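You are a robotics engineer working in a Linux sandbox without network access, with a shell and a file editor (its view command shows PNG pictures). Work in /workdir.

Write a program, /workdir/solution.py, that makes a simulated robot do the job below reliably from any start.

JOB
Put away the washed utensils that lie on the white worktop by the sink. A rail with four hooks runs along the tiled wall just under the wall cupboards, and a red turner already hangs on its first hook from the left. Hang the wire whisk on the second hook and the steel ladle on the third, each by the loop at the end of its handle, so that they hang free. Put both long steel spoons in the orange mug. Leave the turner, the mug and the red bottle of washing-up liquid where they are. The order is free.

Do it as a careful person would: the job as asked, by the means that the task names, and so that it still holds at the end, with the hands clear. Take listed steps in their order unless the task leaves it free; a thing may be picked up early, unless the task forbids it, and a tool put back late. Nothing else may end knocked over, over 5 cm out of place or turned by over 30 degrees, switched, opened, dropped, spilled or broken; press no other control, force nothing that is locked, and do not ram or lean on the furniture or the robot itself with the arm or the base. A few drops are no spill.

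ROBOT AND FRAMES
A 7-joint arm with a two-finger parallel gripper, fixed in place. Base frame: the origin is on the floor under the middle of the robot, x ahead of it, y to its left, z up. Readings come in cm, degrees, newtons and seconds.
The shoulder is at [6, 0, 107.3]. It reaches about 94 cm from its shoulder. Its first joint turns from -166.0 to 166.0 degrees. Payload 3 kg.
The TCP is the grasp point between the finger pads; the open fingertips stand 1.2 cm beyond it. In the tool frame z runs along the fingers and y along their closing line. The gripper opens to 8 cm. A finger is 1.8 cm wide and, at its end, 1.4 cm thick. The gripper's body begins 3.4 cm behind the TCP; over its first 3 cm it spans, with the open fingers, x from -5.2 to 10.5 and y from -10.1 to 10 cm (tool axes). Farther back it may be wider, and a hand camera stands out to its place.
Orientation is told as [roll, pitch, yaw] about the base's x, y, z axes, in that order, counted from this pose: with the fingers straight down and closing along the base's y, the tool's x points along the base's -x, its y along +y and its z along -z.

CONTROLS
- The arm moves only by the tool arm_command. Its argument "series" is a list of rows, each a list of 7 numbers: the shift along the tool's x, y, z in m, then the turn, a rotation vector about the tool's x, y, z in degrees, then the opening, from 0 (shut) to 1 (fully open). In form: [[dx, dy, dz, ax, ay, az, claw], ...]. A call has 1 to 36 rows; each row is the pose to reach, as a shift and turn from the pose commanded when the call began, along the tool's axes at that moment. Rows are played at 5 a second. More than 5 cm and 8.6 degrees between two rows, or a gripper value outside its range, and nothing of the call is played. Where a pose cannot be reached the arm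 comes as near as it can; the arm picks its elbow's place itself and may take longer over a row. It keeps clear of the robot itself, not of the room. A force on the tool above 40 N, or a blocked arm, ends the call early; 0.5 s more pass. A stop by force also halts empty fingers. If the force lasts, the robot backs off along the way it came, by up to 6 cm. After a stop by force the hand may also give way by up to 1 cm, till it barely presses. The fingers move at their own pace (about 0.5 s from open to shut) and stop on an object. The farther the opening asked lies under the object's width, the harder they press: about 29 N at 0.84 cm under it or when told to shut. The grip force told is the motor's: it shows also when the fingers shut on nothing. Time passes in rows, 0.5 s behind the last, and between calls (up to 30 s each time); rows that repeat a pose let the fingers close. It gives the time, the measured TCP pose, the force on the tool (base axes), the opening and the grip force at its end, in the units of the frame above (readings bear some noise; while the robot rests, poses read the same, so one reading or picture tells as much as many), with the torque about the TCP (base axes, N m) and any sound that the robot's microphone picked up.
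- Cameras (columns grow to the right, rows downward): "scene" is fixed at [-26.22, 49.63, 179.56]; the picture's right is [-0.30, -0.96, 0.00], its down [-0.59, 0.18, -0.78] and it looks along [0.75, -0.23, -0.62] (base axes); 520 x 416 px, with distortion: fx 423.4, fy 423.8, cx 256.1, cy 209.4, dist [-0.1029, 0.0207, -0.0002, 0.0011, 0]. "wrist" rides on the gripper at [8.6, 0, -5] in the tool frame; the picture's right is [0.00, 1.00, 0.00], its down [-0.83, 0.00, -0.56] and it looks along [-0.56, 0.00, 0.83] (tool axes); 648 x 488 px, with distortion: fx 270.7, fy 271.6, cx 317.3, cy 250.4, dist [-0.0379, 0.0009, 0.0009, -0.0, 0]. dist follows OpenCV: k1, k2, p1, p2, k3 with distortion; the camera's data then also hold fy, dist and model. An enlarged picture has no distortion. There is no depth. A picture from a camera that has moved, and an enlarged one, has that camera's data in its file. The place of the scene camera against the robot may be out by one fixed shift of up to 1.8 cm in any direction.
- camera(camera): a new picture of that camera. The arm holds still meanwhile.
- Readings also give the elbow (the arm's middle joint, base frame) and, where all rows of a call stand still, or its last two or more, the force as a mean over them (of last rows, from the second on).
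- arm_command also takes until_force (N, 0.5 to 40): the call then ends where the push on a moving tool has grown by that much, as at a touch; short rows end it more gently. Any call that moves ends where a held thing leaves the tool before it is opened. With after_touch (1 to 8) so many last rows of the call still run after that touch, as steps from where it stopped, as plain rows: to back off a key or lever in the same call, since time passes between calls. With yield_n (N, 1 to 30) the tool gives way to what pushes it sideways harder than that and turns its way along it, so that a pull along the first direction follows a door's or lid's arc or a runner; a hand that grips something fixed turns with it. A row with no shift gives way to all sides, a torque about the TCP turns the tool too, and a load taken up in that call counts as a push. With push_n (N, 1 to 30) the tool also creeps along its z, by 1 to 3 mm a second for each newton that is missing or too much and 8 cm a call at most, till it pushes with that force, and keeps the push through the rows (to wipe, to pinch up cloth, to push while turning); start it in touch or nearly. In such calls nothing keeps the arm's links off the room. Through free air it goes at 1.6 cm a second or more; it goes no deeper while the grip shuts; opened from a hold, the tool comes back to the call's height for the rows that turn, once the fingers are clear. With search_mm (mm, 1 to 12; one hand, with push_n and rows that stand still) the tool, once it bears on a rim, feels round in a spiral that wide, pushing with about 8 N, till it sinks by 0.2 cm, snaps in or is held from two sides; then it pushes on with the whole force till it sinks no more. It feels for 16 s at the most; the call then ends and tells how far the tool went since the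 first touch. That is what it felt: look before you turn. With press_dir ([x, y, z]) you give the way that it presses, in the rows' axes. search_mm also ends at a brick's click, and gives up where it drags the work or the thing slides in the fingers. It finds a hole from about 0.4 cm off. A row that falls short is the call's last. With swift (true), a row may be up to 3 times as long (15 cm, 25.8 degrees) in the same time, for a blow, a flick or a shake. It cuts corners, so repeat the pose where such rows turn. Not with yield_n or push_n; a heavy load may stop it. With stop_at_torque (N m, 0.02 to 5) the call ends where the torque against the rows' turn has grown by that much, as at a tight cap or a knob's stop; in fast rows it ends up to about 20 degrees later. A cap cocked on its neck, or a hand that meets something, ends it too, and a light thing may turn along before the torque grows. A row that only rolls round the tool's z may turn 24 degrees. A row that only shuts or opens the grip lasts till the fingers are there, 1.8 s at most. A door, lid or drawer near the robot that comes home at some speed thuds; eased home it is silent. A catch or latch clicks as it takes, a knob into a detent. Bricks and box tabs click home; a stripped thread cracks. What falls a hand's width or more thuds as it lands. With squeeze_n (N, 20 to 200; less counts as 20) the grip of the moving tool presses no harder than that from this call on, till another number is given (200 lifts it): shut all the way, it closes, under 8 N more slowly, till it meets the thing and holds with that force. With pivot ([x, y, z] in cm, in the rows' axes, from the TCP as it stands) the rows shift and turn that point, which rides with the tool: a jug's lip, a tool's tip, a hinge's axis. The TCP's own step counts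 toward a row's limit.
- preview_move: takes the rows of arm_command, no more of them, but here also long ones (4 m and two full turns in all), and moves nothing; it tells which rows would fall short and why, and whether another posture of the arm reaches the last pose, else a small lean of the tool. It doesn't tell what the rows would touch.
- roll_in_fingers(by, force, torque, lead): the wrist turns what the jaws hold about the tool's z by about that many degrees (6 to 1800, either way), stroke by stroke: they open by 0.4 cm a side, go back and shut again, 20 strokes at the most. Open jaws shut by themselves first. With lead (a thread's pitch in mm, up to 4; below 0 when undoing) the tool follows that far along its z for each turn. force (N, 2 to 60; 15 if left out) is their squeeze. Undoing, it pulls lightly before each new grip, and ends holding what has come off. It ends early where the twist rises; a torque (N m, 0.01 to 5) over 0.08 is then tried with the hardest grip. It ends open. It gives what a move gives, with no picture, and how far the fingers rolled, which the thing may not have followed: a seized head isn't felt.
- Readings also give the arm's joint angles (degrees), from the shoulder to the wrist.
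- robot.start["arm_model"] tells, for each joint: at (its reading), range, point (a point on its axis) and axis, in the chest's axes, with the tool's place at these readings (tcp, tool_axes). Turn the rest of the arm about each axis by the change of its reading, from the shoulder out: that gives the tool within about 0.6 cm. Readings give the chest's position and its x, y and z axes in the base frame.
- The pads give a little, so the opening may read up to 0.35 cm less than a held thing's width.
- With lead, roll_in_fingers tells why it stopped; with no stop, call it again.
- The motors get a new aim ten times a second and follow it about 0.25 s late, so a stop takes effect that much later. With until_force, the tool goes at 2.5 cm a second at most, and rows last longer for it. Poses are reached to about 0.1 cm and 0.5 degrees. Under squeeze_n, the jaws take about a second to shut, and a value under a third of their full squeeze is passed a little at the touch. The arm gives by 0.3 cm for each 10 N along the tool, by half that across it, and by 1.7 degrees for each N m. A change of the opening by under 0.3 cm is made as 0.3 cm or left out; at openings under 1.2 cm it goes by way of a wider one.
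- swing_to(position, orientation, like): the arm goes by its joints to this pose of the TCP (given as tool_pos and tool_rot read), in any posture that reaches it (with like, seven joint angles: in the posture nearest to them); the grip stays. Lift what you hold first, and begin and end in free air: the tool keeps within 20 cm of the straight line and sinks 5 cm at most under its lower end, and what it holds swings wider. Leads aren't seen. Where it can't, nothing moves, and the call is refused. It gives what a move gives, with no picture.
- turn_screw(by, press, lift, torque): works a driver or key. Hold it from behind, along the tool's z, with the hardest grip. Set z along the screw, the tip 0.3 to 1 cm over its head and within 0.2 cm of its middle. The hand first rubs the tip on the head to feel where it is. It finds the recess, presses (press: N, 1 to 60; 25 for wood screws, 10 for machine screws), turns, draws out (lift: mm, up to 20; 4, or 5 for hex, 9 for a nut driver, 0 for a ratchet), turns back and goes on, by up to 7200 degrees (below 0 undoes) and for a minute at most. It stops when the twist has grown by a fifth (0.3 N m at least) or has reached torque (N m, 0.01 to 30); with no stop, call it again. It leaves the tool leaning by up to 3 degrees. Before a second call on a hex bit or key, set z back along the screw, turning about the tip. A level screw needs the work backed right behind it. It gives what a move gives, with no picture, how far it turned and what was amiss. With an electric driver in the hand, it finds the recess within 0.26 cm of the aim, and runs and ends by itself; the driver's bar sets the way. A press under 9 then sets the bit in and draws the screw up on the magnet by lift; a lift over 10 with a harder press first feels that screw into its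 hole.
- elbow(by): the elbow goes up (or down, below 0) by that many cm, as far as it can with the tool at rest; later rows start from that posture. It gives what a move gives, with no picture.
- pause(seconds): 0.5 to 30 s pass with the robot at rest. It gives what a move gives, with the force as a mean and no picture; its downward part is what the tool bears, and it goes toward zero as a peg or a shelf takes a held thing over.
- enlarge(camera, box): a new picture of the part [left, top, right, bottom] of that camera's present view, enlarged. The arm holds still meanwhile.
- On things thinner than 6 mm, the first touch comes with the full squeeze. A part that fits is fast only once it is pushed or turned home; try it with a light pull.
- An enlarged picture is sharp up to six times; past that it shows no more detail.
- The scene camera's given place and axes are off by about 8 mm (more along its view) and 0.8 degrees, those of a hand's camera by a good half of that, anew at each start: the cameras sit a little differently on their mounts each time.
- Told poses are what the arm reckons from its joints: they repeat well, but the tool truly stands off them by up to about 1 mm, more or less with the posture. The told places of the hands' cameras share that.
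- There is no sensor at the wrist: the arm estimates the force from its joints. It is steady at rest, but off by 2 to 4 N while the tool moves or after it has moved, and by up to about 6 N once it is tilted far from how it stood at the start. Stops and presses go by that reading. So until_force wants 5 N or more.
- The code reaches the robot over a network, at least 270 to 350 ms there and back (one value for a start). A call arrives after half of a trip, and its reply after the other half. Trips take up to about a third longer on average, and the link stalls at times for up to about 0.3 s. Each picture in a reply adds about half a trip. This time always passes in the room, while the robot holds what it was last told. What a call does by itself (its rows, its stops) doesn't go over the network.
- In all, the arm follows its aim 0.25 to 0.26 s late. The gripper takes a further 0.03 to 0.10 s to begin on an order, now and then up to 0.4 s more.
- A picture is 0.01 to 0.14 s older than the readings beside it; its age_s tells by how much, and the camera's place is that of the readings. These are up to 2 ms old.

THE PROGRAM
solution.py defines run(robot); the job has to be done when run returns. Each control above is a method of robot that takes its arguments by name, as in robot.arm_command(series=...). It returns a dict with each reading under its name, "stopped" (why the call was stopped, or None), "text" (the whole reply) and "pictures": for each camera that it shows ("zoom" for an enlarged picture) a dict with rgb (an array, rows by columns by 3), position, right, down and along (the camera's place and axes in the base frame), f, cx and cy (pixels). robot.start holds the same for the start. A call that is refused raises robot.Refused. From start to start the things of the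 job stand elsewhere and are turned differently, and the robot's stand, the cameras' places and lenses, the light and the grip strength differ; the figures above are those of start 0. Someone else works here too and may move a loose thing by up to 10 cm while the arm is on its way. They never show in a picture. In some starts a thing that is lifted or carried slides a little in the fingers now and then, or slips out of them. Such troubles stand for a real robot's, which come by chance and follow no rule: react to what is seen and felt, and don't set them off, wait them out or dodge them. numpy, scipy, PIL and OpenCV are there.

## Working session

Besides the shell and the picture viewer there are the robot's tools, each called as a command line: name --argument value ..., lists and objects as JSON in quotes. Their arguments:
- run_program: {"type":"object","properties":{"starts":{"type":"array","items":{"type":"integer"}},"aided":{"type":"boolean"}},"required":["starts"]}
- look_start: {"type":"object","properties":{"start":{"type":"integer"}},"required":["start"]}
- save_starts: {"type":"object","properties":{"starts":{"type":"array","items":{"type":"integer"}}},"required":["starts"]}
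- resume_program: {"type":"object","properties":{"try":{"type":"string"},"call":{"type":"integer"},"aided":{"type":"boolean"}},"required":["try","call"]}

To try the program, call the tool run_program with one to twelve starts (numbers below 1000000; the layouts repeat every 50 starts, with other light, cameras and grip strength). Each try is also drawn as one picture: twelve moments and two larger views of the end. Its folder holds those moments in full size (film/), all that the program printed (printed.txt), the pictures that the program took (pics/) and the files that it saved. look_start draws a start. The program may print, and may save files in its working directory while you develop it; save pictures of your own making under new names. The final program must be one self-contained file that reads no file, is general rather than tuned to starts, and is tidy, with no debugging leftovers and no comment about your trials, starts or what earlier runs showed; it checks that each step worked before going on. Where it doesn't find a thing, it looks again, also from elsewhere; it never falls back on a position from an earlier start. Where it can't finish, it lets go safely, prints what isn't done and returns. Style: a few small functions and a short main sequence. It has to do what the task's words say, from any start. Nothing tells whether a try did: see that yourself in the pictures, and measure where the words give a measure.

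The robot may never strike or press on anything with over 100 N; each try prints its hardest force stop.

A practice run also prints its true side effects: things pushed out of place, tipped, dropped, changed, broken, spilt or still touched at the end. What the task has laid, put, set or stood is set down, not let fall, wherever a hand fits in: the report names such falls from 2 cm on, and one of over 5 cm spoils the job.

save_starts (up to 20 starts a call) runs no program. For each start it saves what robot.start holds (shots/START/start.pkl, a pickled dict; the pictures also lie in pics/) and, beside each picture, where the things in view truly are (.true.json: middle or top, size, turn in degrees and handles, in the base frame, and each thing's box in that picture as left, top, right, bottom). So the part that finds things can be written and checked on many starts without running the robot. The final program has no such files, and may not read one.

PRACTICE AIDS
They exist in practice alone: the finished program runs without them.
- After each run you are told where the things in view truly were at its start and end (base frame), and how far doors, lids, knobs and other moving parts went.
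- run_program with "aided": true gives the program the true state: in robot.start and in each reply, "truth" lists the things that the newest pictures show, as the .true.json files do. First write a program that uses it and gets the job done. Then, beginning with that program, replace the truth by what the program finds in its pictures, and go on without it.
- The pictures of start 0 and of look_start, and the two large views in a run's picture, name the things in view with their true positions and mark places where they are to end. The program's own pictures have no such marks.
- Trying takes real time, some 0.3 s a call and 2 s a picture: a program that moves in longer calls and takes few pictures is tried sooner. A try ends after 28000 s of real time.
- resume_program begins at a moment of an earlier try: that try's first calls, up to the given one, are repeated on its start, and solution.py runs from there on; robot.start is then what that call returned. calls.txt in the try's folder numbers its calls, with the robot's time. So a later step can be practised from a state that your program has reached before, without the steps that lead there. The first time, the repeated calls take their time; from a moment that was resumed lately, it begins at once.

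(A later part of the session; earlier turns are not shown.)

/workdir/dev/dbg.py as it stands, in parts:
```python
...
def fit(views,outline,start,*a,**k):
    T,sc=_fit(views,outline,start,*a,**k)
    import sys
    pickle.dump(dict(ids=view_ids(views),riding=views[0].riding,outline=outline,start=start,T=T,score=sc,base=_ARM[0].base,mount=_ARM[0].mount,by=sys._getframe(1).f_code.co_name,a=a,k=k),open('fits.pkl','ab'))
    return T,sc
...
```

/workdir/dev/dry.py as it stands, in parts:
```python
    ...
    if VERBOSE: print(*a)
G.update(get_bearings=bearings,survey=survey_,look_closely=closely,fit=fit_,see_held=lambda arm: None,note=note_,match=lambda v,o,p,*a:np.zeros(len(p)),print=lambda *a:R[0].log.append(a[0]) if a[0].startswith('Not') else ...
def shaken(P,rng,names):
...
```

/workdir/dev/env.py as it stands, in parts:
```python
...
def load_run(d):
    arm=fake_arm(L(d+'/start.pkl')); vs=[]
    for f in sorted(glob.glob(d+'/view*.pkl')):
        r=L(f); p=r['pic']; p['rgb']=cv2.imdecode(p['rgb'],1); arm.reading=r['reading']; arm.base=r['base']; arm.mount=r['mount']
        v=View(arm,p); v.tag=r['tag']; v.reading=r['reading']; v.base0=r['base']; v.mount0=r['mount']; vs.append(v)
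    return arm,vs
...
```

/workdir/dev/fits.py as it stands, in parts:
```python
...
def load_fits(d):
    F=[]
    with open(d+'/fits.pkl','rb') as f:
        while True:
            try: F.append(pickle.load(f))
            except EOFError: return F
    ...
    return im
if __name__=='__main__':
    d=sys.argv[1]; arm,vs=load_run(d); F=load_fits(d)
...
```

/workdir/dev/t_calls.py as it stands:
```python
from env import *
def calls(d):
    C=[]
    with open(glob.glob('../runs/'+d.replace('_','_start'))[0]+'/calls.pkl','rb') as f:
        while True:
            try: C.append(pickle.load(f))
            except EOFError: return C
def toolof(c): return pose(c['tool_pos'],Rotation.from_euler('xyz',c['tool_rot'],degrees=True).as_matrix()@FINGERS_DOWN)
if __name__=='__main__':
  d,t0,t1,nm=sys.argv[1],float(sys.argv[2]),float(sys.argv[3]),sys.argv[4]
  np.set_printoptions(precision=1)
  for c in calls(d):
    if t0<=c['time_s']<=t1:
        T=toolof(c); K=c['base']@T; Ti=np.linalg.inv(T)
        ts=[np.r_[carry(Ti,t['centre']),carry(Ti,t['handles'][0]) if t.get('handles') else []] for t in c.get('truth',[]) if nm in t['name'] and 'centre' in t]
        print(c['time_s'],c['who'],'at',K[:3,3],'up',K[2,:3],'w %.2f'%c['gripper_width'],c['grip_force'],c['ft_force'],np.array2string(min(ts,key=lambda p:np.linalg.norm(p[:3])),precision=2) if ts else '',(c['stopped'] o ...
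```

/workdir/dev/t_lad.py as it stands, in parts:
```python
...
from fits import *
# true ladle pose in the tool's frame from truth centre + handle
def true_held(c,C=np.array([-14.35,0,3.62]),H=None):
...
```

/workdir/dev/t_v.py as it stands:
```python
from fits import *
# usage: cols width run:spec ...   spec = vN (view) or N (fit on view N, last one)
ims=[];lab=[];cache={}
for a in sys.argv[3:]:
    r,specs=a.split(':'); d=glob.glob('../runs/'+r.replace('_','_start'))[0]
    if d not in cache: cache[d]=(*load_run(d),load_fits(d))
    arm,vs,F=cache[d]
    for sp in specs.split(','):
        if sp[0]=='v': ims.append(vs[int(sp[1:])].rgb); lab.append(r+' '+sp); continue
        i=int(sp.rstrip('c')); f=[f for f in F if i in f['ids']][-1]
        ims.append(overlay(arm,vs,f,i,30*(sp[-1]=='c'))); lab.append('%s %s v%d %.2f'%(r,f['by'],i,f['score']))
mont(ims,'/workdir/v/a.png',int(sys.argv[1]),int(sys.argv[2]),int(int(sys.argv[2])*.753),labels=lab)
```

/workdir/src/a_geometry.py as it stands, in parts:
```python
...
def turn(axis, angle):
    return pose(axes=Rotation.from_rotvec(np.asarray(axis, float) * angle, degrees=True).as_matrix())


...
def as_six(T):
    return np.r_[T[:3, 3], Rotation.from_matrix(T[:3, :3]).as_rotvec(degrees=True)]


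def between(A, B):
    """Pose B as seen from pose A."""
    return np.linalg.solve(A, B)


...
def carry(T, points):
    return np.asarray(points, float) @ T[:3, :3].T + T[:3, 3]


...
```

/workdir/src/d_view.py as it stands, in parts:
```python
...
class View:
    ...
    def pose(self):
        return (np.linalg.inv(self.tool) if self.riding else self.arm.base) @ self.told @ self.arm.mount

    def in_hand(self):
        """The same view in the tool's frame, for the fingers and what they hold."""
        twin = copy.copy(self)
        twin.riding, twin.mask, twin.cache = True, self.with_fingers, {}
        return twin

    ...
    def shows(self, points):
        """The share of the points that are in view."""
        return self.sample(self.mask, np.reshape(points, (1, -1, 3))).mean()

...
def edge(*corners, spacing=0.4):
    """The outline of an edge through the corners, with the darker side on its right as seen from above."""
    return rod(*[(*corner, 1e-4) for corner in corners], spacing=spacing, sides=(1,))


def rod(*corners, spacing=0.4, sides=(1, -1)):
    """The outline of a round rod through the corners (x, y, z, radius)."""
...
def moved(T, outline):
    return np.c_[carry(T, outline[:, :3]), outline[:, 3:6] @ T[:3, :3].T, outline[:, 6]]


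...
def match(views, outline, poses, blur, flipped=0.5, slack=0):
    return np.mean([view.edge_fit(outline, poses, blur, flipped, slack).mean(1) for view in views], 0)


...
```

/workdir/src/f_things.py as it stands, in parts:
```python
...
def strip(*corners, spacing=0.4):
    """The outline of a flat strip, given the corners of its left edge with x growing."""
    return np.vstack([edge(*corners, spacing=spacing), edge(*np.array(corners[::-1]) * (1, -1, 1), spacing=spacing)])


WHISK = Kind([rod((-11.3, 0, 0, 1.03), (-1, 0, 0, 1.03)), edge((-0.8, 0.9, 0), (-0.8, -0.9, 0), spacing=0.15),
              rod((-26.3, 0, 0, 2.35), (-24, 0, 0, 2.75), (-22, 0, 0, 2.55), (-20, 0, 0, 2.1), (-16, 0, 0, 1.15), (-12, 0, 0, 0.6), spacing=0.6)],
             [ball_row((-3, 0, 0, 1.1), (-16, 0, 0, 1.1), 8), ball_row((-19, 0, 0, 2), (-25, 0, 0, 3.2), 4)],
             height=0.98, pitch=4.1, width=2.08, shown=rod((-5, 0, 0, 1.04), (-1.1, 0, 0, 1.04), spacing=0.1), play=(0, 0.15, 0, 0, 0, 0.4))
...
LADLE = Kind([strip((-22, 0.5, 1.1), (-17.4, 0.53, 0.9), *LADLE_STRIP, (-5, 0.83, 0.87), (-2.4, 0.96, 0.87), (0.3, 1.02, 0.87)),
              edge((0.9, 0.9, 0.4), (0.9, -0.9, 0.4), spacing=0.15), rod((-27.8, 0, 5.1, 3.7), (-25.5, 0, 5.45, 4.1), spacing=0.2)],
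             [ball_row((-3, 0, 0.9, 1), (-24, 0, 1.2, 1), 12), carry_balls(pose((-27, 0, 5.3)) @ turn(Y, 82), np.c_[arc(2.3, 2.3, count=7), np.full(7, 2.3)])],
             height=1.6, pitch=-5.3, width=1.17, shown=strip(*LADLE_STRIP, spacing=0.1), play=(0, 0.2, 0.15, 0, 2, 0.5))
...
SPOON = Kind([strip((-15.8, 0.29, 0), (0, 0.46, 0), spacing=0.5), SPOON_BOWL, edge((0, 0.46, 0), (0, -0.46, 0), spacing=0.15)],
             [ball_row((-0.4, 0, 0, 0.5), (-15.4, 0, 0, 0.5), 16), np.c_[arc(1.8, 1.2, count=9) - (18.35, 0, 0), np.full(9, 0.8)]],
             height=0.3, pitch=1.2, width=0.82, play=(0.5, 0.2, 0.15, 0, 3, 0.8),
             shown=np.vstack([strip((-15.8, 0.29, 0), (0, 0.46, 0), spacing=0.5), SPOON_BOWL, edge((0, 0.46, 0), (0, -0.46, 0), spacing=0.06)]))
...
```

```bash
cd /workdir; for d in runs/*; do if [ -f $d/log.txt ]; then n=$(grep -c "not between" $d/log.txt); g=$(grep -c " grip " $d/log.txt); echo "$(basename $d) grips=$g lost=$n $(tail -1 $d/printed.txt | cut -c1-60)"; fi; done; ls runs/031_start55; cat runs/031_start55/calls.txt | head -5
```

```text
009_start0 grips=3 lost=0 
009_start1 grips=3 lost=0 
009_start6 grips=0 lost=0 KeyError: 'whisk'
012_start0 grips=0 lost=0 ValueError: setting an array element with a sequence. The re
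012_start1 grips=0 lost=0 ValueError: setting an array element with a sequence. The re
012_start3 grips=0 lost=0 ValueError: setting an array element with a sequence. The re
013_start3 grips=0 lost=0 
013_start5 grips=0 lost=0 
014_start16 grips=1 lost=0 
014_start4 grips=2 lost=0 
015_start18 grips=1 lost=0 
015_start6 grips=1 lost=0 
018_start16 grips=0 lost=0 
019_start16 grips=0 lost=0 
020_start16 grips=0 lost=0 
021_start10 grips=2 lost=0 
021_start16 grips=2 lost=0 
021_start18 grips=2 lost=0 
021_start6 grips=2 lost=0 
022_start10 grips=2 lost=0 
022_start16 grips=2 lost=0 
022_start24 grips=2 lost=0 
023_start19 grips=0 lost=0 <run_path>.Failed: the arm can't get there
024_start19 grips=0 lost=0 <run_path>.Failed: the arm can't get there
025_start13 grips=2 lost=0 
025_start4 grips=2 lost=0 
025_start9 grips=2 lost=0 
026_start50 grips=7 lost=0 Not put away: ladle, whisk
026_start52 grips=4 lost=0 All is put away.
026_start55 grips=6 lost=1 Not put away: ladle, whisk, second spoon
026_start61 grips=4 lost=0 Not put away: ladle
026_start62 grips=4 lost=0 Not put away: ladle, first spoon
026_start64 grips=4 lost=0 Not put away: ladle, first spoon, second spoon
031_start55 grips=11 lost=7 Not put away: ladle, second spoon
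031_start64 grips=4 lost=0 All is put away.
031_start68 grips=5 lost=0 All is put away.
031_start72 grips=6 lost=0 All is put away.
031_start73 grips=4 lost=0 All is put away.
031_start76 grips=5 lost=0 All is put away.
calls.pkl
calls.txt
film
film.png
fits.pkl
log.txt
pics
printed.txt
solution.py
start.pkl
view000.pkl
view001.pkl
view002.pkl
view003.pkl
view004.pkl
view005.pkl
view006.pkl
view007.pkl
view008.pkl
view009.pkl
view010.pkl
view011.pkl
view012.pkl
view013.pkl
view014.pkl
view015.pkl
view016.pkl
view017.pkl
view018.pkl
view019.pkl
view020.pkl
view021.pkl
view022.pkl
view023.pkl
view024.pkl
view025.pkl
view026.pkl
view027.pkl
view028.pkl
view029.pkl
view030.pkl
view031.pkl
view032.pkl
view033.pkl
view034.pkl
view035.pkl
view036.pkl
view037.pkl
view038.pkl
view039.pkl
view040.pkl
view041.pkl
view042.pkl
view043.pkl
view044.pkl
view045.pkl
view046.pkl
view047.pkl
view048.pkl
view049.pkl
view050.pkl
view051.pkl
view052.pkl
view053.pkl
view054.pkl
view055.pkl
view056.pkl
view057.pkl
view058.pkl
view059.pkl
view060.pkl
view061.pkl
view062.pkl
view063.pkl
view064.pkl
view065.pkl
view066.pkl
view067.pkl
view068.pkl
view069.pkl
view070.pkl
view071.pkl
view072.pkl
view073.pkl
view074.pkl
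view075.pkl
view076.pkl
view077.pkl
view078.pkl
view079.pkl
view080.pkl
view081.pkl
view082.pkl
view083.pkl
view084.pkl
view085.pkl
view086.pkl
view087.pkl
view088.pkl
view089.pkl
view090.pkl
view091.pkl
view092.pkl
view093.pkl
view094.pkl
view095.pkl
view096.pkl
view097.pkl
view098.pkl
view099.pkl
view100.pkl
view101.pkl
view102.pkl
view103.pkl
view104.pkl
view105.pkl
view106.pkl
view107.pkl
view108.pkl
view109.pkl
view110.pkl
view111.pkl
view112.pkl
view113.pkl
view114.pkl
view115.pkl
view116.pkl
view117.pkl
view118.pkl
1 0.3 s camera
2 3.9 s arm_command
3 6.5 s swing_to
4 8.2 s swing_to
5 9.7 s swing_to
```

```bash
cd /workdir; cut -c1-170 runs/031_start55/log.txt | sed -n 20,75p
```

```text
[156/253] bar 0.22 0.56
[163/266] hook again 0.46 [ 0.21 -0.31  0.09] [15, 16, 17]
[163/268] held whisk 0.58 [-0.    0.09  0.    0.   -0.    0.19] 1.91 18
[163/268] bar -0.02 0.48
[169/276] lowered 0 [-1.36  0.03  0.97] [0.9, -2.2, -3.5] None
[171/279] tug [-1.5   0.06  0.94] [2.2, -1.4, -1.9] stopped in row 5: the force on the tool changed by as much as was asked; the commanded pose now lies on the row's line
[175/287]    TRUE in hand hang [-4.71 -0.03 -1.58  2.59 -0.07  2.02] [-0.32  0.06  0.47  0.02 -0.04 -0.03]
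[175/287] swung [1.8, 1.9, 3.0] None
[180/294]    TRUE in hand hang [-2.75 -4.56 -3.94  3.25 -1.99  0.99] [ 1.96 -4.53 -2.36  0.66 -1.92 -1.03]
[186/303] hangs whisk 0.76 19
[228/370] hook ladle 0.64 [  0.1   -9.54 142.34] [20, 21]
[243/388] close ladle 0.72 [-0.27  0.44  0.03  0.05  0.    0.56] 22
[245/391] close ladle 0.92 [ 0.63 -0.07 -0.06 -0.11 -0.   -1.2 ] 23
[250/396] down [-0.03 -0.04 -0.17 -0.01  0.    0.09] [-0.7, -3.2, 2.6] None
[252/398] grip 1.22 37.40
[253/401]    TRUE in hand pick [ 1.57 -0.22 -2.94  7.21 -0.05 -0.19] 
[255/403] STOP pick stopped in row 4: the held thing left the tool; the commanded pose is now the measured one [0.1, -0.7, -0.5] [  84.5  -27.3  -32.9  155.3  -22.    44.
[255/403]    TRUE in hand pick [ 2.22 -0.03  4.66  7.45  0.07  7.87] [0.64 0.19 7.6  0.25 0.12 8.06]
[255/403] FAILED the arm stopped: stopped in row 4: the held thing left the tool; the commanded pose is now the measured one
[269/420] hangs whisk 0.68 24
[291/460] spot mug 0.54 [-49.27 -79.28] 126.46
[291/467] spot ladle 0.74 [-21.07 -24.44] -0.60
[291/472] spot first spoon 0.95 [-14.03 -40.5 ] -11.82
[291/478] spot second spoon 0.85 [-41.44 -33.71] 91.15
[353/554] hook ladle 0.67 [ -0.01 -10.56 142.47] [30, 31]
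[374/581] close ladle 0.75 [-1.12 -0.63  0.1   0.02  0.    0.21] 32
[376/585] close ladle 0.84 [ 0.13  0.25 -0.01 -0.03 -0.   -0.29] 33
[381/589] down [-0.03 -0.02 -0.19  0.02 -0.1  -0.17] [-2.0, -4.3, 5.1] None
[383/592] grip 1.12 37.10
[384/595]    TRUE in hand pick [ 3.87 -0.23 -2.69  9.2  -0.08  0.41] 
[386/600] held ladle 1.29 [-0.   -0.17 -0.06  0.   -0.07 -0.16] 1.12 34
[386/600] plan 8 [array([ 79., -66.,  44.]), array([ 75., -72.,  45.])] [ 41.05  14.65   6.14  95.49 101.21  81.96  88.18]
[391/606]    TRUE in hand thread_ladle [ 3.71 -0.18 -2.77  9.23 -0.06  0.1 ] [-0.16  0.05 -0.08  0.03  0.02 -0.3 ]
[402/623] STOP thread_ladle the held thing left the tool; the commanded pose is now the measured one [1.4, -1.3, 0.8] [ 36.9  -5.5  12.5 120.6  60.7  69.3 -28.3]
[402/623]    TRUE in hand thread_ladle [  6.36 -17.85  36.46  12.33 -17.82  38.12] [  2.65 -17.67  39.23   3.11 -17.76  38.02]
[402/623] FAILED the arm stopped: the held thing left the tool; the commanded pose is now the measured one
[403/625]    TRUE in hand free_hand [  5.9  -19.85  38.12  11.91 -19.6   39.72] [-0.46 -2.    1.67 -0.42 -1.78  1.6 ]
[424/649] hangs whisk 0.73 35
[429/655] hangs ladle 0.14 36
[437/665] hangs ladle 0.21 37
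[465/706] spot mug 0.68 [-49.44 -78.89] -71.73
[465/710] spot ladle 0.41 [-41.56 -51.89] -90.89
[465/714] spot first spoon 1.10 [-13.94 -40.51] -12.55
[465/718] spot second spoon 0.00 [-58.98 -34.94] -87.84
[526/795] hook ladle 0.63 [  0.11  -9.67 142.52] [42, 43]
[541/812] close ladle 0.92 [ 3.62  0.27 -0.34 -0.03 -0.   -0.28] 44
[544/816] close ladle 0.92 [ 0.33  0.08 -0.03  0.02 -0.    0.26] 45
[548/821] down [-0.02 -0.03 -0.16  0.1   0.1   0.04] [1.4, -2.5, 0.7] stopped in row 6: the force on the tool changed by as much as was asked; the commanded pose now lies
[550/823] grip 0.74 37.20
[550/823] FAILED the ladle is not between the fingers
[565/842] hangs whisk 0.74 46
[588/877] spot mug 0.56 [-49.18 -79.23] 125.38
[588/883] spot ladle 0.40 [-42.24 -53.66] -94.90
[588/887] spot first spoon 0.89 [-14.08 -40.51] -12.01
[588/892] spot second spoon 0.69 [-40.84 -33.79] 88.60
[588/892] slide first spoon [-2.08 11.82  0.  ] [-14.     0.     0.98 180.     0.     0.  ] 9
```

```bash
cd /workdir/dev && cat > t_along.py <<'EOF'
from fits import *
OFF={'ladle':-14.35,'whisk':-13.85,'spoon':-10.45}
def kind_of(f):
    for n,k in (('ladle',LADLE),('whisk',WHISK),('spoon',SPOON)):
        if len(f['outline'])==len(k.outline): return n,k
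    return None,None
def cases(d):
    arm,vs=load_run(d)
    for f in load_fits(d):
        if f['by']=='settle' and vs[f['ids'][0]].tag=='look_closely':
            n,k=kind_of(f)
            if n is None: continue
            v=vs[f['ids'][0]]; arm.base,arm.mount=f['base'],f['mount']
            middle=pose(k.outline[:,:3].mean(0)*(1,1,0)); T=f['T']@between(middle,k.lying); S=f['start']@between(middle,k.lying)
            ts=[carry(np.linalg.inv(T)@arm.base,t['centre']) for t in v.reading.get('truth',[]) if n in t['name'] and 'centre' in t]
            if not ts: continue
            c=min(ts,key=lambda p:np.linalg.norm(p-(OFF[n],0,0)))
            yield n,k,v,f,S,T,c[0]-OFF[n],c[1]
if __name__=='__main__':
  for d in sys.argv[1:]:
    d=glob.glob('../runs/'+d.replace('_','_start'))[0]; print(d)
    for n,k,v,f,S,T,ex,ey in cases(d):
        xs=np.arange(-2.5,2.51,.05); P=np.array([T@pose(x*X) for x in xs])
        sc=match([v],k.outline,P,1.1); 
        cross=k.outline[np.abs(k.outline[:,3])<.9]; sx=match([v],cross,P,1.1)
        print(' ',n,f['ids'],'h %.0f'%(v.pose[2,3]-91),'err %.2f %.2f'%(ex,ey),'start %.2f'%between(T,S)[0,3],'end shown %.1f'%v.shows(carry(T,[(.3,0,0)])),'best %.2f (%.2f vs %.2f)'%(xs[sc.argmax()],sc.max(),sc[50]),'cross %.2f (%.2f)'%(xs[sx.argmax()],sx.max()))
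EOF
python t_along.py 031_55 031_64 031_68 031_72 031_73 031_76
```

```text
../runs/031_start55
  whisk [7] h 20 err -0.19 -0.92 start -0.09 end shown 1.0 best -0.00 (0.36 vs 0.36) cross -0.00 (0.51)
  whisk [9] h 20 err 0.14 -0.19 start 0.32 end shown 1.0 best -0.15 (0.46 vs 0.46) cross -0.00 (0.15)
  whisk [11] h 21 err -0.08 -0.43 start -0.36 end shown 1.0 best -0.00 (0.45 vs 0.45) cross 0.15 (0.21)
  whisk [12] h 13 err -0.08 -0.55 start 0.01 end shown 1.0 best 0.10 (0.45 vs 0.42) cross 0.10 (0.52)
  ladle [22] h 19 err 0.83 0.18 start 0.27 end shown 0.0 best -0.00 (0.37 vs 0.37) cross -2.50 (0.00)
  ladle [23] h 11 err 0.19 -0.05 start -0.63 end shown 0.0 best -0.00 (0.41 vs 0.41) cross -2.50 (0.00)
  ladle [32] h 19 err 1.34 0.66 start 1.12 end shown 0.0 best 0.05 (0.50 vs 0.50) cross -2.50 (0.00)
  ladle [33] h 11 err 1.22 0.35 start -0.12 end shown 0.0 best 0.40 (0.41 vs 0.40) cross -2.50 (0.00)
  ladle [44] h 19 err -51.05 15.31 start -3.62 end shown 0.0 best -0.00 (0.53 vs 0.53) cross -2.50 (0.00)
  ladle [45] h 11 err -51.31 15.53 start -0.33 end shown 0.0 best -0.00 (0.43 vs 0.43) cross -2.50 (0.00)
  spoon [52] h 18 err 0.41 0.21 start 0.38 end shown 0.0 best -0.00 (0.68 vs 0.68) cross -0.00 (0.86)
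  spoon [53] h 17 err 0.72 0.18 start 0.37 end shown 1.0 best -0.00 (0.58 vs 0.58) cross -0.00 (0.63)
  spoon [54] h 9 err 1.04 0.18 start 0.32 end shown 1.0 best -0.30 (0.37 vs 0.31) cross -0.30 (0.40)
  spoon [61] h 17 err 0.69 0.20 start 0.84 end shown 1.0 best 0.05 (0.63 vs 0.62) cross -0.00 (0.56)
  spoon [62] h 9 err 0.95 0.09 start 0.26 end shown 1.0 best -0.30 (0.38 vs 0.33) cross -0.30 (0.37)
  ladle [69] h 19 err -51.23 14.32 start -3.25 end shown 0.0 best 0.25 (0.54 vs 0.54) cross -2.50 (0.00)
  ladle [70] h 11 err -51.42 14.14 start -0.14 end shown 0.0 best -0.00 (0.42 vs 0.42) cross -2.50 (0.00)
  ladle [79] h 19 err -51.45 13.26 start -3.48 end shown 0.0 best -0.00 (0.54 vs 0.54) cross -2.50 (0.00)
  ladle [80] h 11 err -51.74 13.08 start -0.23 end shown 0.0 best -0.00 (0.41 vs 0.41) cross -2.50 (0.00)
  ladle [89] h 19 err -51.75 12.52 start -0.72 end shown 0.0 best 0.40 (0.51 vs 0.50) cross -2.50 (0.00)
  ladle [90] h 11 err -51.92 12.71 start -0.20 end shown 0.0 best -0.10 (0.39 vs 0.39) cross -2.50 (0.00)
  ladle [100] h 19 err -51.89 11.63 start -2.09 end shown 0.0 best -0.00 (0.54 vs 0.54) cross -2.50 (0.00)
  ladle [101] h 11 err -52.09 11.52 start -0.18 end shown 0.0 best -0.00 (0.41 vs 0.41) cross -2.50 (0.00)
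  ladle [110] h 19 err -52.25 10.58 start -0.45 end shown 0.0 best -0.00 (0.52 vs 0.52) cross -2.50 (0.00)
  ladle [111] h 11 err -52.42 10.57 start -0.16 end shown 0.0 best -0.00 (0.41 vs 0.41) cross -2.50 (0.00)
../runs/031_start64
  whisk [8] h 20 err -0.05 -0.19 start 0.07 end shown 1.0 best -0.00 (0.85 vs 0.85) cross -0.00 (0.92)
  whisk [10] h 20 err -0.03 -0.13 start 0.03 end shown 1.0 best -0.00 (0.37 vs 0.37) cross -0.00 (0.66)
  whisk [12] h 20 err -0.13 -0.12 start -0.06 end shown 1.0 best -0.00 (0.77 vs 0.77) cross -0.00 (0.69)
  whisk [13] h 12 err -0.01 -0.16 start 0.12 end shown 1.0 best -0.00 (0.59 vs 0.59) cross -0.00 (0.84)
  ladle [23] h 19 err 0.13 0.48 start -0.85 end shown 0.0 best -0.75 (0.44 vs 0.43) cross -2.50 (0.00)
  ladle [24] h 11 err 0.23 0.13 start 0.10 end shown 0.0 best -0.00 (0.37 vs 0.37) cross -2.50 (0.00)
  spoon [29] h 17 err 0.20 -0.13 start -0.06 end shown 1.0 best -0.00 (0.89 vs 0.89) cross -0.05 (0.87)
  spoon [30] h 9 err 0.07 0.06 start -0.13 end shown 1.0 best -0.00 (0.27 vs 0.27) cross -0.00 (0.17)
  spoon [35] h 19 err -0.08 -0.01 start -0.34 end shown 1.0 best -0.00 (0.78 vs 0.78) cross -0.00 (0.70)
  spoon [36] h 17 err 0.10 -0.12 start 0.28 end shown 1.0 best -0.00 (0.92 vs 0.92) cross -0.00 (1.00)
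  spoon [37] h 9 err 0.01 -0.10 start -0.09 end shown 1.0 best -0.25 (0.68 vs 0.66) cross -0.25 (0.62)
../runs/031_start68
  whisk [10] h 20 err -0.01 -0.61 start 0.01 end shown 1.0 best -0.00 (0.53 vs 0.53) cross 0.30 (0.66)
  whisk [12] h 20 err 0.07 0.01 start 0.09 end shown 1.0 best -0.00 (0.66 vs 0.66) cross -0.00 (0.35)
  whisk [14] h 19 err -5.98 1.73 start 1.20 end shown 1.0 best -0.00 (0.15 vs 0.15) cross 1.80 (0.06)
  whisk [22] h 20 err -0.35 -0.37 start -0.09 end shown 1.0 best -0.00 (0.55 vs 0.55) cross -0.00 (0.51)
  whisk [24] h 20 err 0.20 -0.19 start 0.55 end shown 1.0 best -0.00 (0.70 vs 0.70) cross 0.20 (0.36)
  whisk [26] h 19 err -0.25 -0.45 start -0.31 end shown 1.0 best -0.00 (0.59 vs 0.59) cross -0.00 (0.45)
  whisk [27] h 12 err -0.16 -0.40 start 0.09 end shown 1.0 best -0.00 (0.41 vs 0.41) cross -0.00 (0.53)
  ladle [37] h 18 err 0.86 0.45 start 0.80 end shown 0.0 best -0.40 (0.50 vs 0.49) cross -2.50 (0.00)
  ladle [38] h 10 err 0.63 0.17 start -0.23 end shown 0.0 best -0.05 (0.39 vs 0.38) cross -2.50 (0.00)
  ladle [47] h 18 err 1.23 -0.34 start 0.83 end shown 0.0 best -0.00 (0.40 vs 0.40) cross -2.50 (0.00)
  ladle [48] h 10 err 1.80 -0.06 start 0.58 end shown 0.0 best -0.35 (0.39 vs 0.39) cross -2.50 (0.00)
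  spoon [53] h 17 err 1.09 -0.26 start 0.46 end shown 1.0 best -0.00 (0.96 vs 0.96) cross -0.00 (0.79)
  spoon [54] h 9 err 1.84 -0.23 start 0.75 end shown 1.0 best -0.00 (0.62 vs 0.62) cross -0.00 (0.75)
  spoon [59] h 18 err -0.42 0.12 start -0.26 end shown 1.0 best -0.00 (0.74 vs 0.74) cross -0.00 (0.66)
  spoon [60] h 17 err 0.82 0.04 start 1.29 end shown 1.0 best -0.00 (0.59 vs 0.59) cross -0.00 (0.64)
  spoon [61] h 9 err 0.26 0.17 start -0.56 end shown 1.0 best -0.00 (0.36 vs 0.36) cross -0.00 (0.24)
../runs/031_start72
  whisk [7] h 20 err -0.22 -0.88 start 0.37 end shown 1.0 best -0.00 (0.29 vs 0.29) cross -0.00 (0.23)
  whisk [9] h 20 err 0.06 -0.10 start 0.28 end shown 1.0 best -0.00 (0.62 vs 0.62) cross -0.00 (0.25)
  whisk [11] h 21 err -0.31 -0.48 start -0.46 end shown 1.0 best -0.00 (0.63 vs 0.63) cross -0.00 (0.30)
  whisk [12] h 14 err -0.22 -0.50 start 0.09 end shown 1.0 best -0.00 (0.47 vs 0.47) cross -0.00 (0.49)
  ladle [22] h 18 err 6.79 3.72 start 2.86 end shown 0.0 best -0.00 (0.06 vs 0.06) cross -2.25 (0.00)
  ladle [31] h 19 err 0.76 0.39 start 0.20 end shown 0.0 best -0.00 (0.39 vs 0.39) cross -2.50 (0.00)
  ladle [32] h 11 err 1.01 0.54 start 0.24 end shown 0.0 best 0.35 (0.28 vs 0.27) cross -2.50 (0.00)
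  ladle [40] h 19 err 1.69 0.40 start 1.13 end shown 0.0 best -0.00 (0.42 vs 0.42) cross -2.50 (0.00)
  ladle [41] h 11 err 1.50 0.72 start -0.19 end shown 0.0 best 0.05 (0.32 vs 0.32) cross -2.50 (0.00)
  spoon [48] h 18 err 0.11 0.58 start 0.03 end shown 1.0 best -0.00 (0.61 vs 0.61) cross -0.00 (0.48)
  spoon [49] h 10 err 0.12 0.32 start 0.02 end shown 1.0 best -0.00 (0.75 vs 0.75) cross -0.00 (0.47)
  spoon [54] h 18 err 0.25 0.24 start 0.14 end shown 1.0 best -0.00 (0.87 vs 0.87) cross -0.00 (0.82)
  spoon [55] h 10 err 0.59 0.22 start 0.35 end shown 1.0 best -0.00 (0.69 vs 0.69) cross -0.00 (0.74)
  ladle [62] h 19 err 0.68 0.19 start 0.84 end shown 0.0 best -0.40 (0.42 vs 0.42) cross -2.50 (0.00)
  ladle [63] h 11 err 0.98 0.36 start 0.29 end shown 0.0 best -0.00 (0.26 vs 0.26) cross -2.50 (0.00)
../runs/031_start73
  whisk [7] h 20 err 0.12 -0.25 start 0.34 end shown 1.0 best -0.00 (0.56 vs 0.56) cross -0.00 (0.67)
  whisk [9] h 20 err 0.08 -0.17 start -0.04 end shown 1.0 best -0.00 (0.36 vs 0.36) cross 0.05 (0.63)
  whisk [11] h 20 err -0.14 -0.01 start -0.15 end shown 1.0 best -0.00 (0.67 vs 0.67) cross -0.00 (0.76)
  whisk [12] h 12 err -0.15 -0.06 start -0.01 end shown 1.0 best -0.00 (0.65 vs 0.65) cross -0.00 (0.75)
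  ladle [22] h 19 err 0.20 0.61 start -0.54 end shown 0.0 best -0.10 (0.47 vs 0.47) cross -2.50 (0.00)
  ladle [23] h 11 err 0.04 0.28 start -0.16 end shown 0.0 best -0.00 (0.51 vs 0.51) cross -2.50 (0.00)
  spoon [30] h 17 err -0.03 0.07 start -0.15 end shown 1.0 best -0.00 (1.20 vs 1.20) cross -0.00 (1.39)
  spoon [31] h 9 err -0.04 0.05 start -0.01 end shown 1.0 best -0.00 (0.73 vs 0.73) cross -0.15 (0.80)
  spoon [36] h 14 err 0.25 0.05 start 0.08 end shown 1.0 best -0.00 (0.88 vs 0.88) cross -0.00 (0.94)
  spoon [37] h 17 err 0.13 0.13 start -0.12 end shown 1.0 best -0.00 (0.93 vs 0.93) cross -0.00 (0.95)
  spoon [38] h 9 err -0.03 0.13 start -0.16 end shown 1.0 best -0.00 (0.39 vs 0.39) cross -0.00 (0.16)
../runs/031_start76
  whisk [7] h 20 err 0.04 -0.15 start 0.21 end shown 1.0 best -0.00 (0.79 vs 0.79) cross -0.00 (0.79)
  whisk [9] h 20 err 0.09 0.08 start 0.05 end shown 1.0 best -0.00 (0.39 vs 0.39) cross 0.05 (0.77)
  whisk [11] h 20 err -0.03 0.04 start -0.04 end shown 1.0 best -0.00 (0.72 vs 0.72) cross -0.00 (0.67)
  whisk [12] h 12 err -7.52 -3.12 start -0.23 end shown 1.0 best 2.15 (0.04 vs 0.02) cross 1.65 (0.13)
  whisk [20] h 20 err 0.07 -0.05 start 0.22 end shown 1.0 best -0.00 (0.64 vs 0.64) cross -0.00 (0.71)
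  whisk [22] h 20 err 0.18 0.08 start 0.11 end shown 1.0 best -0.00 (0.37 vs 0.37) cross -0.00 (0.74)
  whisk [24] h 20 err -0.09 -0.01 start -0.26 end shown 1.0 best -0.00 (0.71 vs 0.71) cross -0.00 (0.79)
  whisk [25] h 12 err -0.02 0.01 start 0.06 end shown 1.0 best -0.00 (0.51 vs 0.51) cross -0.00 (0.83)
  ladle [35] h 19 err 1.37 -0.17 start 0.57 end shown 0.0 best -0.00 (0.42 vs 0.42) cross -2.50 (0.00)
  ladle [36] h 11 err 1.45 0.17 start 0.08 end shown 0.0 best 0.05 (0.35 vs 0.35) cross -2.50 (0.00)
  spoon [41] h 17 err 0.23 0.03 start 0.19 end shown 1.0 best -0.00 (0.70 vs 0.70) cross -0.00 (0.59)
  spoon [42] h 9 err 0.24 -0.23 start 0.01 end shown 1.0 best -0.00 (0.70 vs 0.70) cross -0.65 (0.52)
  spoon [47] h 17 err 0.07 -0.02 start 0.11 end shown 1.0 best -0.00 (0.57 vs 0.57) cross -0.00 (0.56)
  spoon [48] h 9 err 0.70 0.01 start 0.63 end shown 1.0 best -0.15 (0.54 vs 0.54) cross -0.20 (0.46)
  spoon [59] h 17 err 0.45 0.10 start 0.55 end shown 1.0 best -0.35 (0.61 vs 0.61) cross -0.40 (0.49)
  spoon [60] h 9 err 1.37 0.01 start 0.92 end shown 1.0 best -0.00 (0.35 vs 0.35) cross -0.00 (0.44)
```

```bash
cd /workdir/dev && python t_v.py 3 640 031_68:53,54,48 031_76:60,35 031_73:31
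```

```text
(no output)
```

View /workdir/v/a.png

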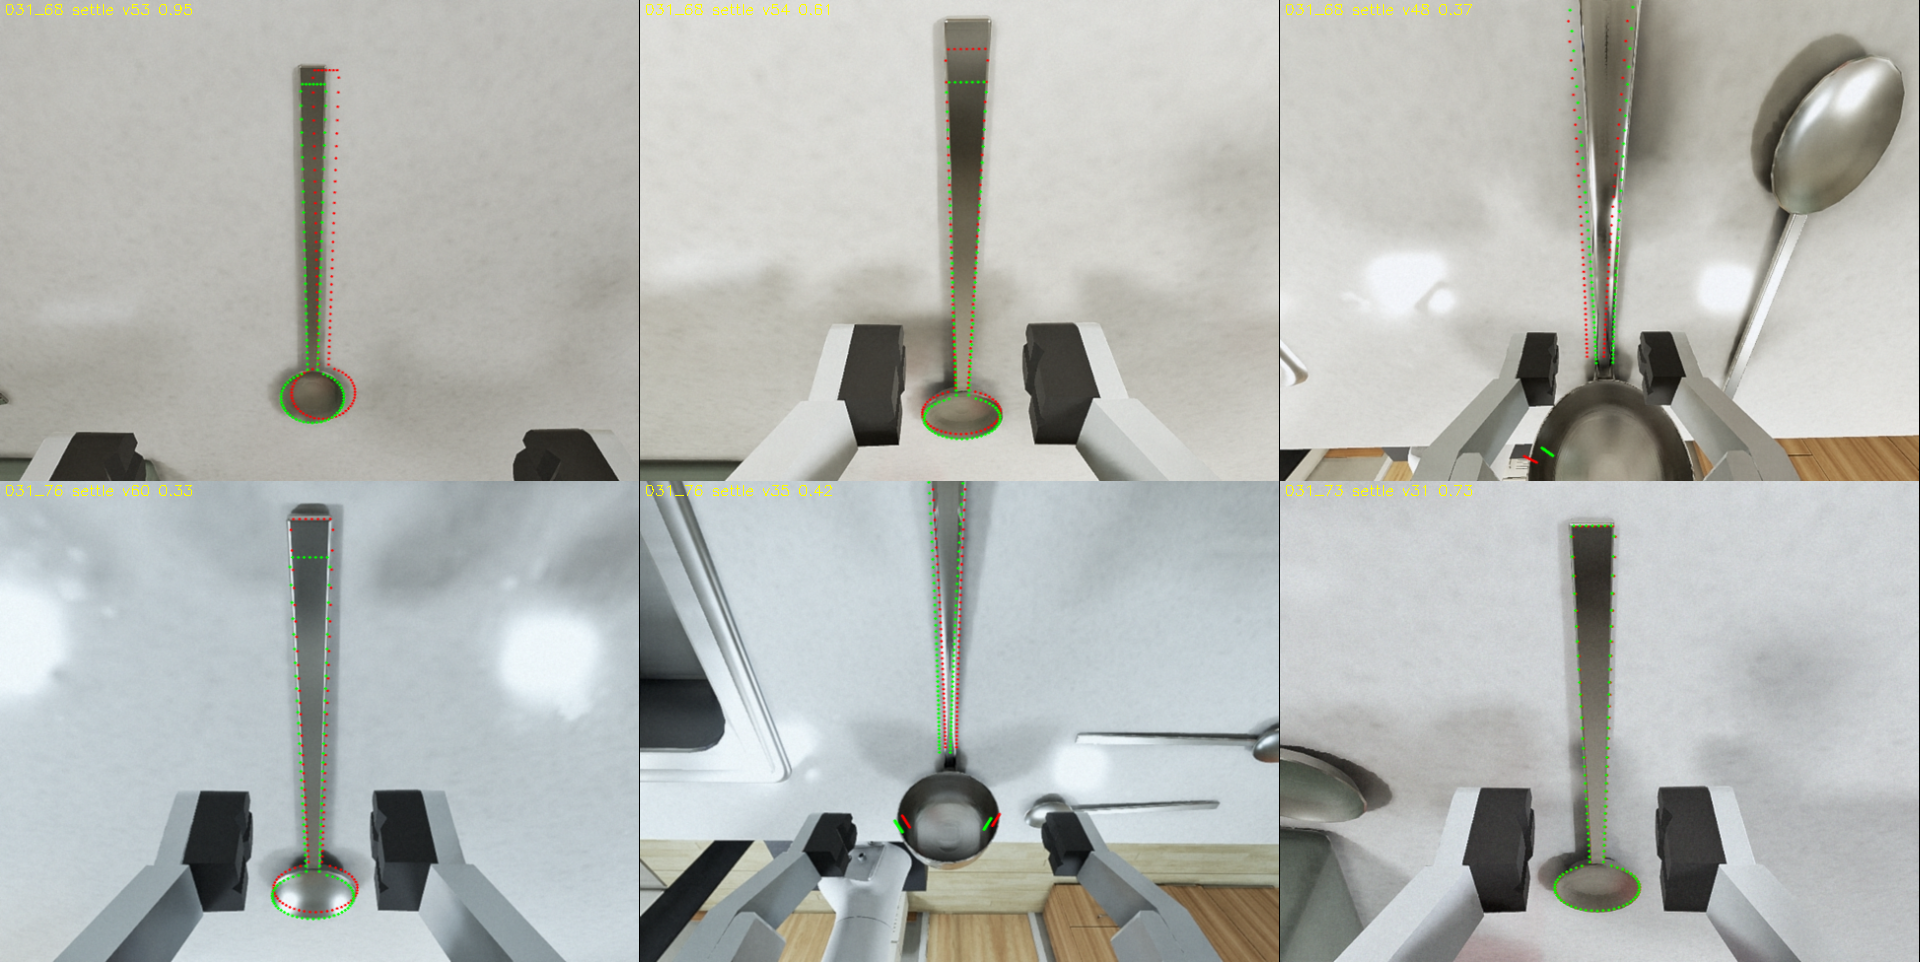

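```bash
cd /workdir/dev && cat > t_end.py <<'EOF'
from t_along import *
ENDS={'spoon':np.vstack([strip((-1, 0.45, 0), (0, 0.46, 0), spacing=0.1), edge((0, 0.46, 0), (0, -0.46, 0), spacing=0.05)]),
'whisk':np.vstack([rod((-2, 0, 0, 1.03), (-1, 0, 0, 1.03),spacing=.1), edge((-0.8, 0.9, 0), (-0.8, -0.9, 0), spacing=0.1)])}
E=[]
for d in sys.argv[1:]:
    d=glob.glob('../runs/'+d.replace('_','_start'))[0]
    for n,k,v,f,S,T,ex,ey in cases(d):
        if n=='ladle' or abs(ex)>3: continue
        x0=between(T,S)[0,3]; out=[]
        for o,fl,sl in ((k.outline[np.abs(k.outline[:,0]-k.outline[:,0].max())<.01],.5,0),(k.outline[k.outline[:,0]>-1.5],.5,1),(ENDS[n],.5,1),(ENDS[n],1,1)):
            xs=np.arange(-2.5,2.51,.025); P=np.array([T@pose((x+x0)*X) for x in xs])
            sc=match([v],o,P,1.1,fl,sl); i=(sc-.1*np.abs(xs)).argmax(); out+= [ex-xs[i]-x0,sc[i]]
        print(n,f['ids'],'err %.2f'%ex,np.array(out)); E.append([n=='spoon',ex,*out[::2]])
E=np.array(E)
for s in (0,1): print(np.abs(E[E[:,0]==s,1:]).mean(0),np.abs(E[E[:,0]==s,1:]).max(0))
EOF
python t_end.py 031_55 031_64 031_68 031_72 031_73 031_76 026_50 026_52 | tail -75
```

```text
whisk [7] err -0.19 [-0.19  0.49 -0.17  0.5  -0.14  0.48 -0.09  0.57]
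whisk [9] err 0.14 [0.15 0.15 0.22 0.42 0.22 0.68 0.25 0.97]
whisk [11] err -0.08 [-0.22  0.22 -0.22  0.39 -0.2   0.38 -0.15  0.48]
whisk [12] err -0.08 [-0.19  0.54 -0.14  0.59 -0.14  0.52 -0.14  0.58]
spoon [52] err 0.41 [0.03 0.   1.53 0.45 1.73 0.54 1.73 0.7 ]
spoon [53] err 0.72 [0.25 1.11 0.25 1.02 0.25 0.94 0.15 1.14]
spoon [54] err 1.04 [0.22 1.32 0.22 1.   0.22 0.9  0.22 1.22]
spoon [61] err 0.69 [0.12 1.11 0.12 1.05 0.12 0.96 0.05 1.07]
spoon [62] err 0.95 [0.09 1.44 0.09 1.07 0.09 0.97 0.09 1.21]
whisk [8] err -0.05 [-0.05  0.9  -0.07  0.96 -0.1   1.01 -0.1   1.26]
whisk [10] err -0.03 [-0.03  0.67 -0.03  0.79 -0.03  0.84 -0.03  0.88]
whisk [12] err -0.13 [-0.12  0.71 -0.12  0.79 -0.12  0.86 -0.12  0.88]
whisk [13] err -0.01 [-0.    0.81 -0.03  0.86 -0.03  0.83 -0.03  0.84]
spoon [29] err 0.20 [0.08 0.58 0.08 0.9  0.08 0.97 0.08 1.09]
spoon [30] err 0.07 [0.07 0.75 0.07 0.83 0.12 0.77 0.17 0.85]
spoon [35] err -0.08 [0.06 1.35 0.06 1.29 0.06 1.23 0.06 1.4 ]
spoon [36] err 0.10 [-0.01  1.54 -0.01  1.57 -0.01  1.55 -0.01  1.55]
spoon [37] err 0.01 [-0.01  1.37 -0.01  1.29 -0.01  1.22 -0.01  1.23]
whisk [10] err -0.01 [-0.3   0.67 -0.25  0.67 -0.23  0.74 -0.2   0.8 ]
whisk [12] err 0.07 [0.08 0.35 0.06 0.56 0.13 0.77 0.13 1.08]
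whisk [22] err -0.35 [-0.33  0.53 -0.36  0.56 -0.31  0.55 -0.23  0.76]
whisk [24] err 0.20 [-0.03  0.37 -0.    0.61 -0.    0.81  0.07  1.1 ]
whisk [26] err -0.25 [-0.24  0.44 -0.19  0.53 -0.19  0.53 -0.19  0.57]
whisk [27] err -0.16 [-0.17  0.51 -0.12  0.53 -0.15  0.55 -0.12  0.6 ]
spoon [53] err 1.09 [0.51 0.76 0.51 1.13 0.56 1.09 0.56 1.09]
spoon [54] err 1.84 [0.47 1.51 0.47 1.41 0.47 1.23 0.47 1.24]
spoon [59] err -0.42 [-0.53  1.38 -0.53  1.16 -0.41  1.03 -0.41  1.05]
spoon [60] err 0.82 [-0.02  1.06 -0.04  0.74  0.01  0.66  0.16  0.86]
spoon [61] err 0.26 [0.24 0.95 0.27 1.14 0.27 1.09 0.27 1.25]
whisk [7] err -0.22 [-0.22  0.23 -0.14  0.39 -0.17  0.41 -0.14  0.5 ]
whisk [9] err 0.06 [0.06 0.25 0.08 0.5  0.11 0.73 0.23 0.98]
whisk [11] err -0.31 [-0.32  0.3  -0.27  0.4  -0.27  0.42 -0.25  0.47]
whisk [12] err -0.22 [-0.23  0.48 -0.23  0.51 -0.23  0.48 -0.23  0.49]
spoon [48] err 0.11 [0.11 0.69 0.11 0.82 0.11 0.75 0.11 0.82]
spoon [49] err 0.12 [0.13 1.31 0.13 1.24 0.13 1.23 0.13 1.44]
spoon [54] err 0.25 [0.09 1.39 0.09 1.19 0.09 1.21 0.09 1.35]
spoon [55] err 0.59 [0.12 1.54 0.12 1.28 0.12 1.21 0.12 1.39]
whisk [7] err 0.12 [0.1  0.66 0.13 0.75 0.1  0.86 0.1  1.08]
whisk [9] err 0.08 [0.02 0.62 0.02 0.7  0.02 0.71 0.02 0.87]
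whisk [11] err -0.14 [-0.14  0.75 -0.14  0.87 -0.14  0.92 -0.14  0.95]
whisk [12] err -0.15 [-0.14  0.72 -0.17  0.87 -0.17  0.98 -0.17  1.23]
spoon [30] err -0.03 [-0.03  1.52 -0.03  1.46 -0.03  1.43 -0.03  1.43]
spoon [31] err -0.04 [-0.05  1.41 -0.05  1.4  -0.05  1.31 -0.05  1.32]
spoon [36] err 0.25 [0.12 0.93 0.1  0.92 0.12 0.89 0.12 0.92]
spoon [37] err 0.13 [0.02 1.22 0.02 1.19 0.02 1.14 0.02 1.18]
spoon [38] err -0.03 [-0.02  0.66 -0.02  0.89 -0.02  0.91 -0.02  0.92]
whisk [7] err 0.04 [0.03 0.78 0.05 0.92 0.05 0.99 0.05 1.19]
whisk [9] err 0.09 [0.06 0.79 0.06 0.81 0.04 0.77 0.04 0.9 ]
whisk [11] err -0.03 [-0.04  0.65 -0.02  0.82 -0.02  0.83 -0.02  1.03]
whisk [20] err 0.07 [ 0.05  0.71 -0.02  0.78  0.05  0.79  0.05  0.96]
whisk [22] err 0.18 [0.17 0.73 0.2  0.79 0.2  0.68 0.17 0.84]
whisk [24] err -0.09 [-0.08  0.74 -0.08  0.79 -0.08  0.84 -0.08  0.86]
whisk [25] err -0.02 [-0.04  0.82 -0.04  0.89 -0.04  0.85 -0.04  0.86]
spoon [41] err 0.23 [0.24 1.13 0.24 1.04 0.24 1.   0.24 1.09]
spoon [42] err 0.24 [0.23 1.21 0.23 1.17 0.23 1.17 0.23 1.35]
spoon [47] err 0.07 [0.06 1.27 0.06 1.08 0.06 1.01 0.06 1.19]
spoon [48] err 0.70 [0.02 1.18 0.02 1.09 0.02 1.07 0.02 1.24]
spoon [59] err 0.45 [0.13 1.   0.45 1.   0.45 1.   0.38 1.23]
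spoon [60] err 1.37 [0.47 1.45 0.47 1.01 0.47 0.88 0.47 1.15]
[0.12 0.13 0.13 0.13 0.12] [0.35 0.33 0.36 0.31 0.25]
[0.44 0.15 0.21 0.22 0.22] [1.84 0.53 1.53 1.73 1.73]
```

```bash
cd /workdir/dev && cat > t_lad2.py <<'EOF'
from fits import *
from t_calls import calls,toolof
C0=np.array([-14.35,0,4.02]); H0=np.array([-9.0,0,0.88])
def true_pose(reading,more=()):
    cs=[];hs=[]
    for r in (reading,*more):
        Ti=np.linalg.inv(toolof(r)); t=[t for t in r.get('truth',[]) if 'ladle' in t['name'] and 'centre' in t]
        if t: cs.append(carry(Ti,t[0]['centre'])); hs.append(carry(Ti,t[0]['handles'][0]))
    if not cs: return None
    k=[i for i in range(len(cs)) if np.abs(cs[i]-cs[0]).max()<.22 and np.abs(hs[i]-hs[0]).max()<.22]
    c,h=np.mean(np.array(cs)[k],0),np.mean(np.array(hs)[k],0)
    v=h-c; v0=H0-C0; F=turn(X,180); v0=carry(F,v0)
    a=np.degrees(np.arctan2(v[2],v[0])-np.arctan2(v0[2],v0[0])); R=turn(Y,-a)@F
    return pose((c+h)/2*(1,0,1)-carry(R,(C0+H0)/2))@R,len(k)
def lad_cases(names):
  for nm in names:
    d=glob.glob('../runs/'+nm.replace('_','_start'))[0]; arm,vs=load_run(d); C=calls(nm)
    for f in load_fits(d):
        if f['by']=='see_held' and len(f['outline'])==136:
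            v=vs[f['ids'][0]]; arm.base,arm.mount=f['base'],f['mount']; t=v.reading['time_s']
            more=[c for c in C if abs(c['time_s']-t)<14]
            r=true_pose(v.reading,more); held=[c for c in C if c['time_s']<=t+.01][-1]['held']
            if r: yield nm,v.in_hand(),f,held,*r
if __name__=='__main__':
  print(len(LADLE.shown))
  for nm,v,f,held,T,n in lad_cases(sys.argv[1:]):
    new=f['T']@between(f['start'],held)
    pinch=T@pose(np.linalg.inv(T)[:3,3])
    g,sc=fit([v],moved(between(pinch,T),LADLE.shown),pinch,(0,.2,.15,0,2,.5),1.2,flipped=1,toll=.002); g=g@between(pinch,T)
    e=lambda P: np.r_[between(T,P)[:3,3],as_six(between(T,P))[4]]
    print(nm,f['ids'],n,'prior',e(held),'fit',e(new),'%.2f'%f['score'],'from truth',e(g),'%.2f'%sc)
EOF
python t_lad2.py 031_55 031_64 031_68 031_72 031_73 031_76
```

```text
136
031_55 [34] 6 prior [-1.14  0.    0.07 -0.22] fit [-1.14 -0.22  0.02 -0.29] 1.29 from truth [ 0.03 -0.2   0.51 -1.6 ] 1.33
031_64 [25] 13 prior [-0.2   0.    0.02 -0.26] fit [-0.18  0.16  0.38 -1.5 ] 1.28 from truth [ 0.03  0.17  0.47 -1.74] 1.28
031_64 [26] 11 prior [-0.21  0.16  0.37 -1.2 ] fit [-0.22  0.08 -0.02 -0.47] 0.80 from truth [ 0.01  0.08  0.05 -0.61] 0.82
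031_64 [27] 4 prior [-0.29  0.08 -1.03  3.22] fit [-0.19  0.21 -0.17  0.08] 1.16 from truth [ 0.01  0.21 -0.04 -0.45] 1.18
031_68 [39] 5 prior [-2.78  0.   -7.21 28.86] fit [-2.72  0.15 -7.12 28.69] 0.05 from truth [ 0.04 -0.15  0.22 -1.93] 1.03
031_68 [49] 10 prior [-1.82  0.    0.08  0.05] fit [-1.82 -0.19 -0.21  0.22] 1.09 from truth [ 0.01 -0.18  0.25 -0.57] 0.98
031_68 [50] 8 prior [-1.84 -0.19 -0.24  0.39] fit [-1.82 -0.14 -0.25 -0.61] 1.04 from truth [-0.01 -0.06 -0.27  0.48] 1.02
031_68 [51] 3 prior [-1.9  -0.14 -0.77  1.32] fit [-1.81 -0.73  0.25 -2.95] 0.64 from truth [-0.03 -1.08 -0.18 -0.16] 0.89
031_72 [64] 12 prior [-0.98  0.    0.04 -0.15] fit [-0.95 -0.1   0.26 -1.6 ] 1.23 from truth [ 0.04 -0.12  0.66 -2.52] 1.26
031_72 [65] 12 prior [-0.94 -0.1   0.23 -1.49] fit [-0.95 -0.06 -0.17 -0.78] 0.76 from truth [ 0.01 -0.1  -0.15 -0.28] 0.76
031_72 [66] 3 prior [-1.   -0.06 -0.74  1.11] fit [-0.99 -0.07 -0.63  1.05] 0.75 from truth [ 0.04 -0.01  0.59 -3.17] 0.79
031_73 [24] 9 prior [ 0.02  0.   -0.07 -0.16] fit [ 0.01 -0.22 -0.15  0.45] 1.15 from truth [-0.01 -0.21 -0.17  0.57] 1.19
031_73 [25] 4 prior [-1.29 -0.22 -3.58 12.03] fit [-1.03 -0.01 -2.56  9.13] 0.41 from truth [ 0.02  0.19  0.04 -1.66] 0.88
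031_73 [26] 4 prior [-1.08 -0.01 -2.68  9.65] fit [-0.81 -0.11 -1.09  3.66] 0.59 from truth [ 0.02  0.16  0.17 -1.89] 0.94
031_73 [27] 6 prior [-1.64 -0.11 -2.81  9.62] fit [-1.32  0.01 -0.67  1.39] 0.46 from truth [ 0.01  0.15 -0.05 -1.28] 0.91
031_73 [28] 5 prior [-1.33  0.01 -0.75  1.64] fit [-1.29  0.41 -0.11 -1.31] 0.53 from truth [ 0.01  0.47  0.14 -2.12] 0.86
031_76 [37] 11 prior [-1.4   0.    0.05 -0.05] fit [-1.41  0.04 -0.29  0.68] 1.19 from truth [-0.    0.05  0.06  0.18] 1.15
031_76 [38] 12 prior [-1.37  0.04 -0.3   1.01] fit [-1.41  0.2  -0.7   1.99] 0.77 from truth [-0.02  0.17 -0.27  0.76] 0.84
031_76 [39] 6 prior [-1.34  0.2  -0.72  2.  ] fit [-1.28  0.59 -0.15 -0.3 ] 0.78 from truth [ 0.04  0.63  0.68 -2.6 ] 0.94
```

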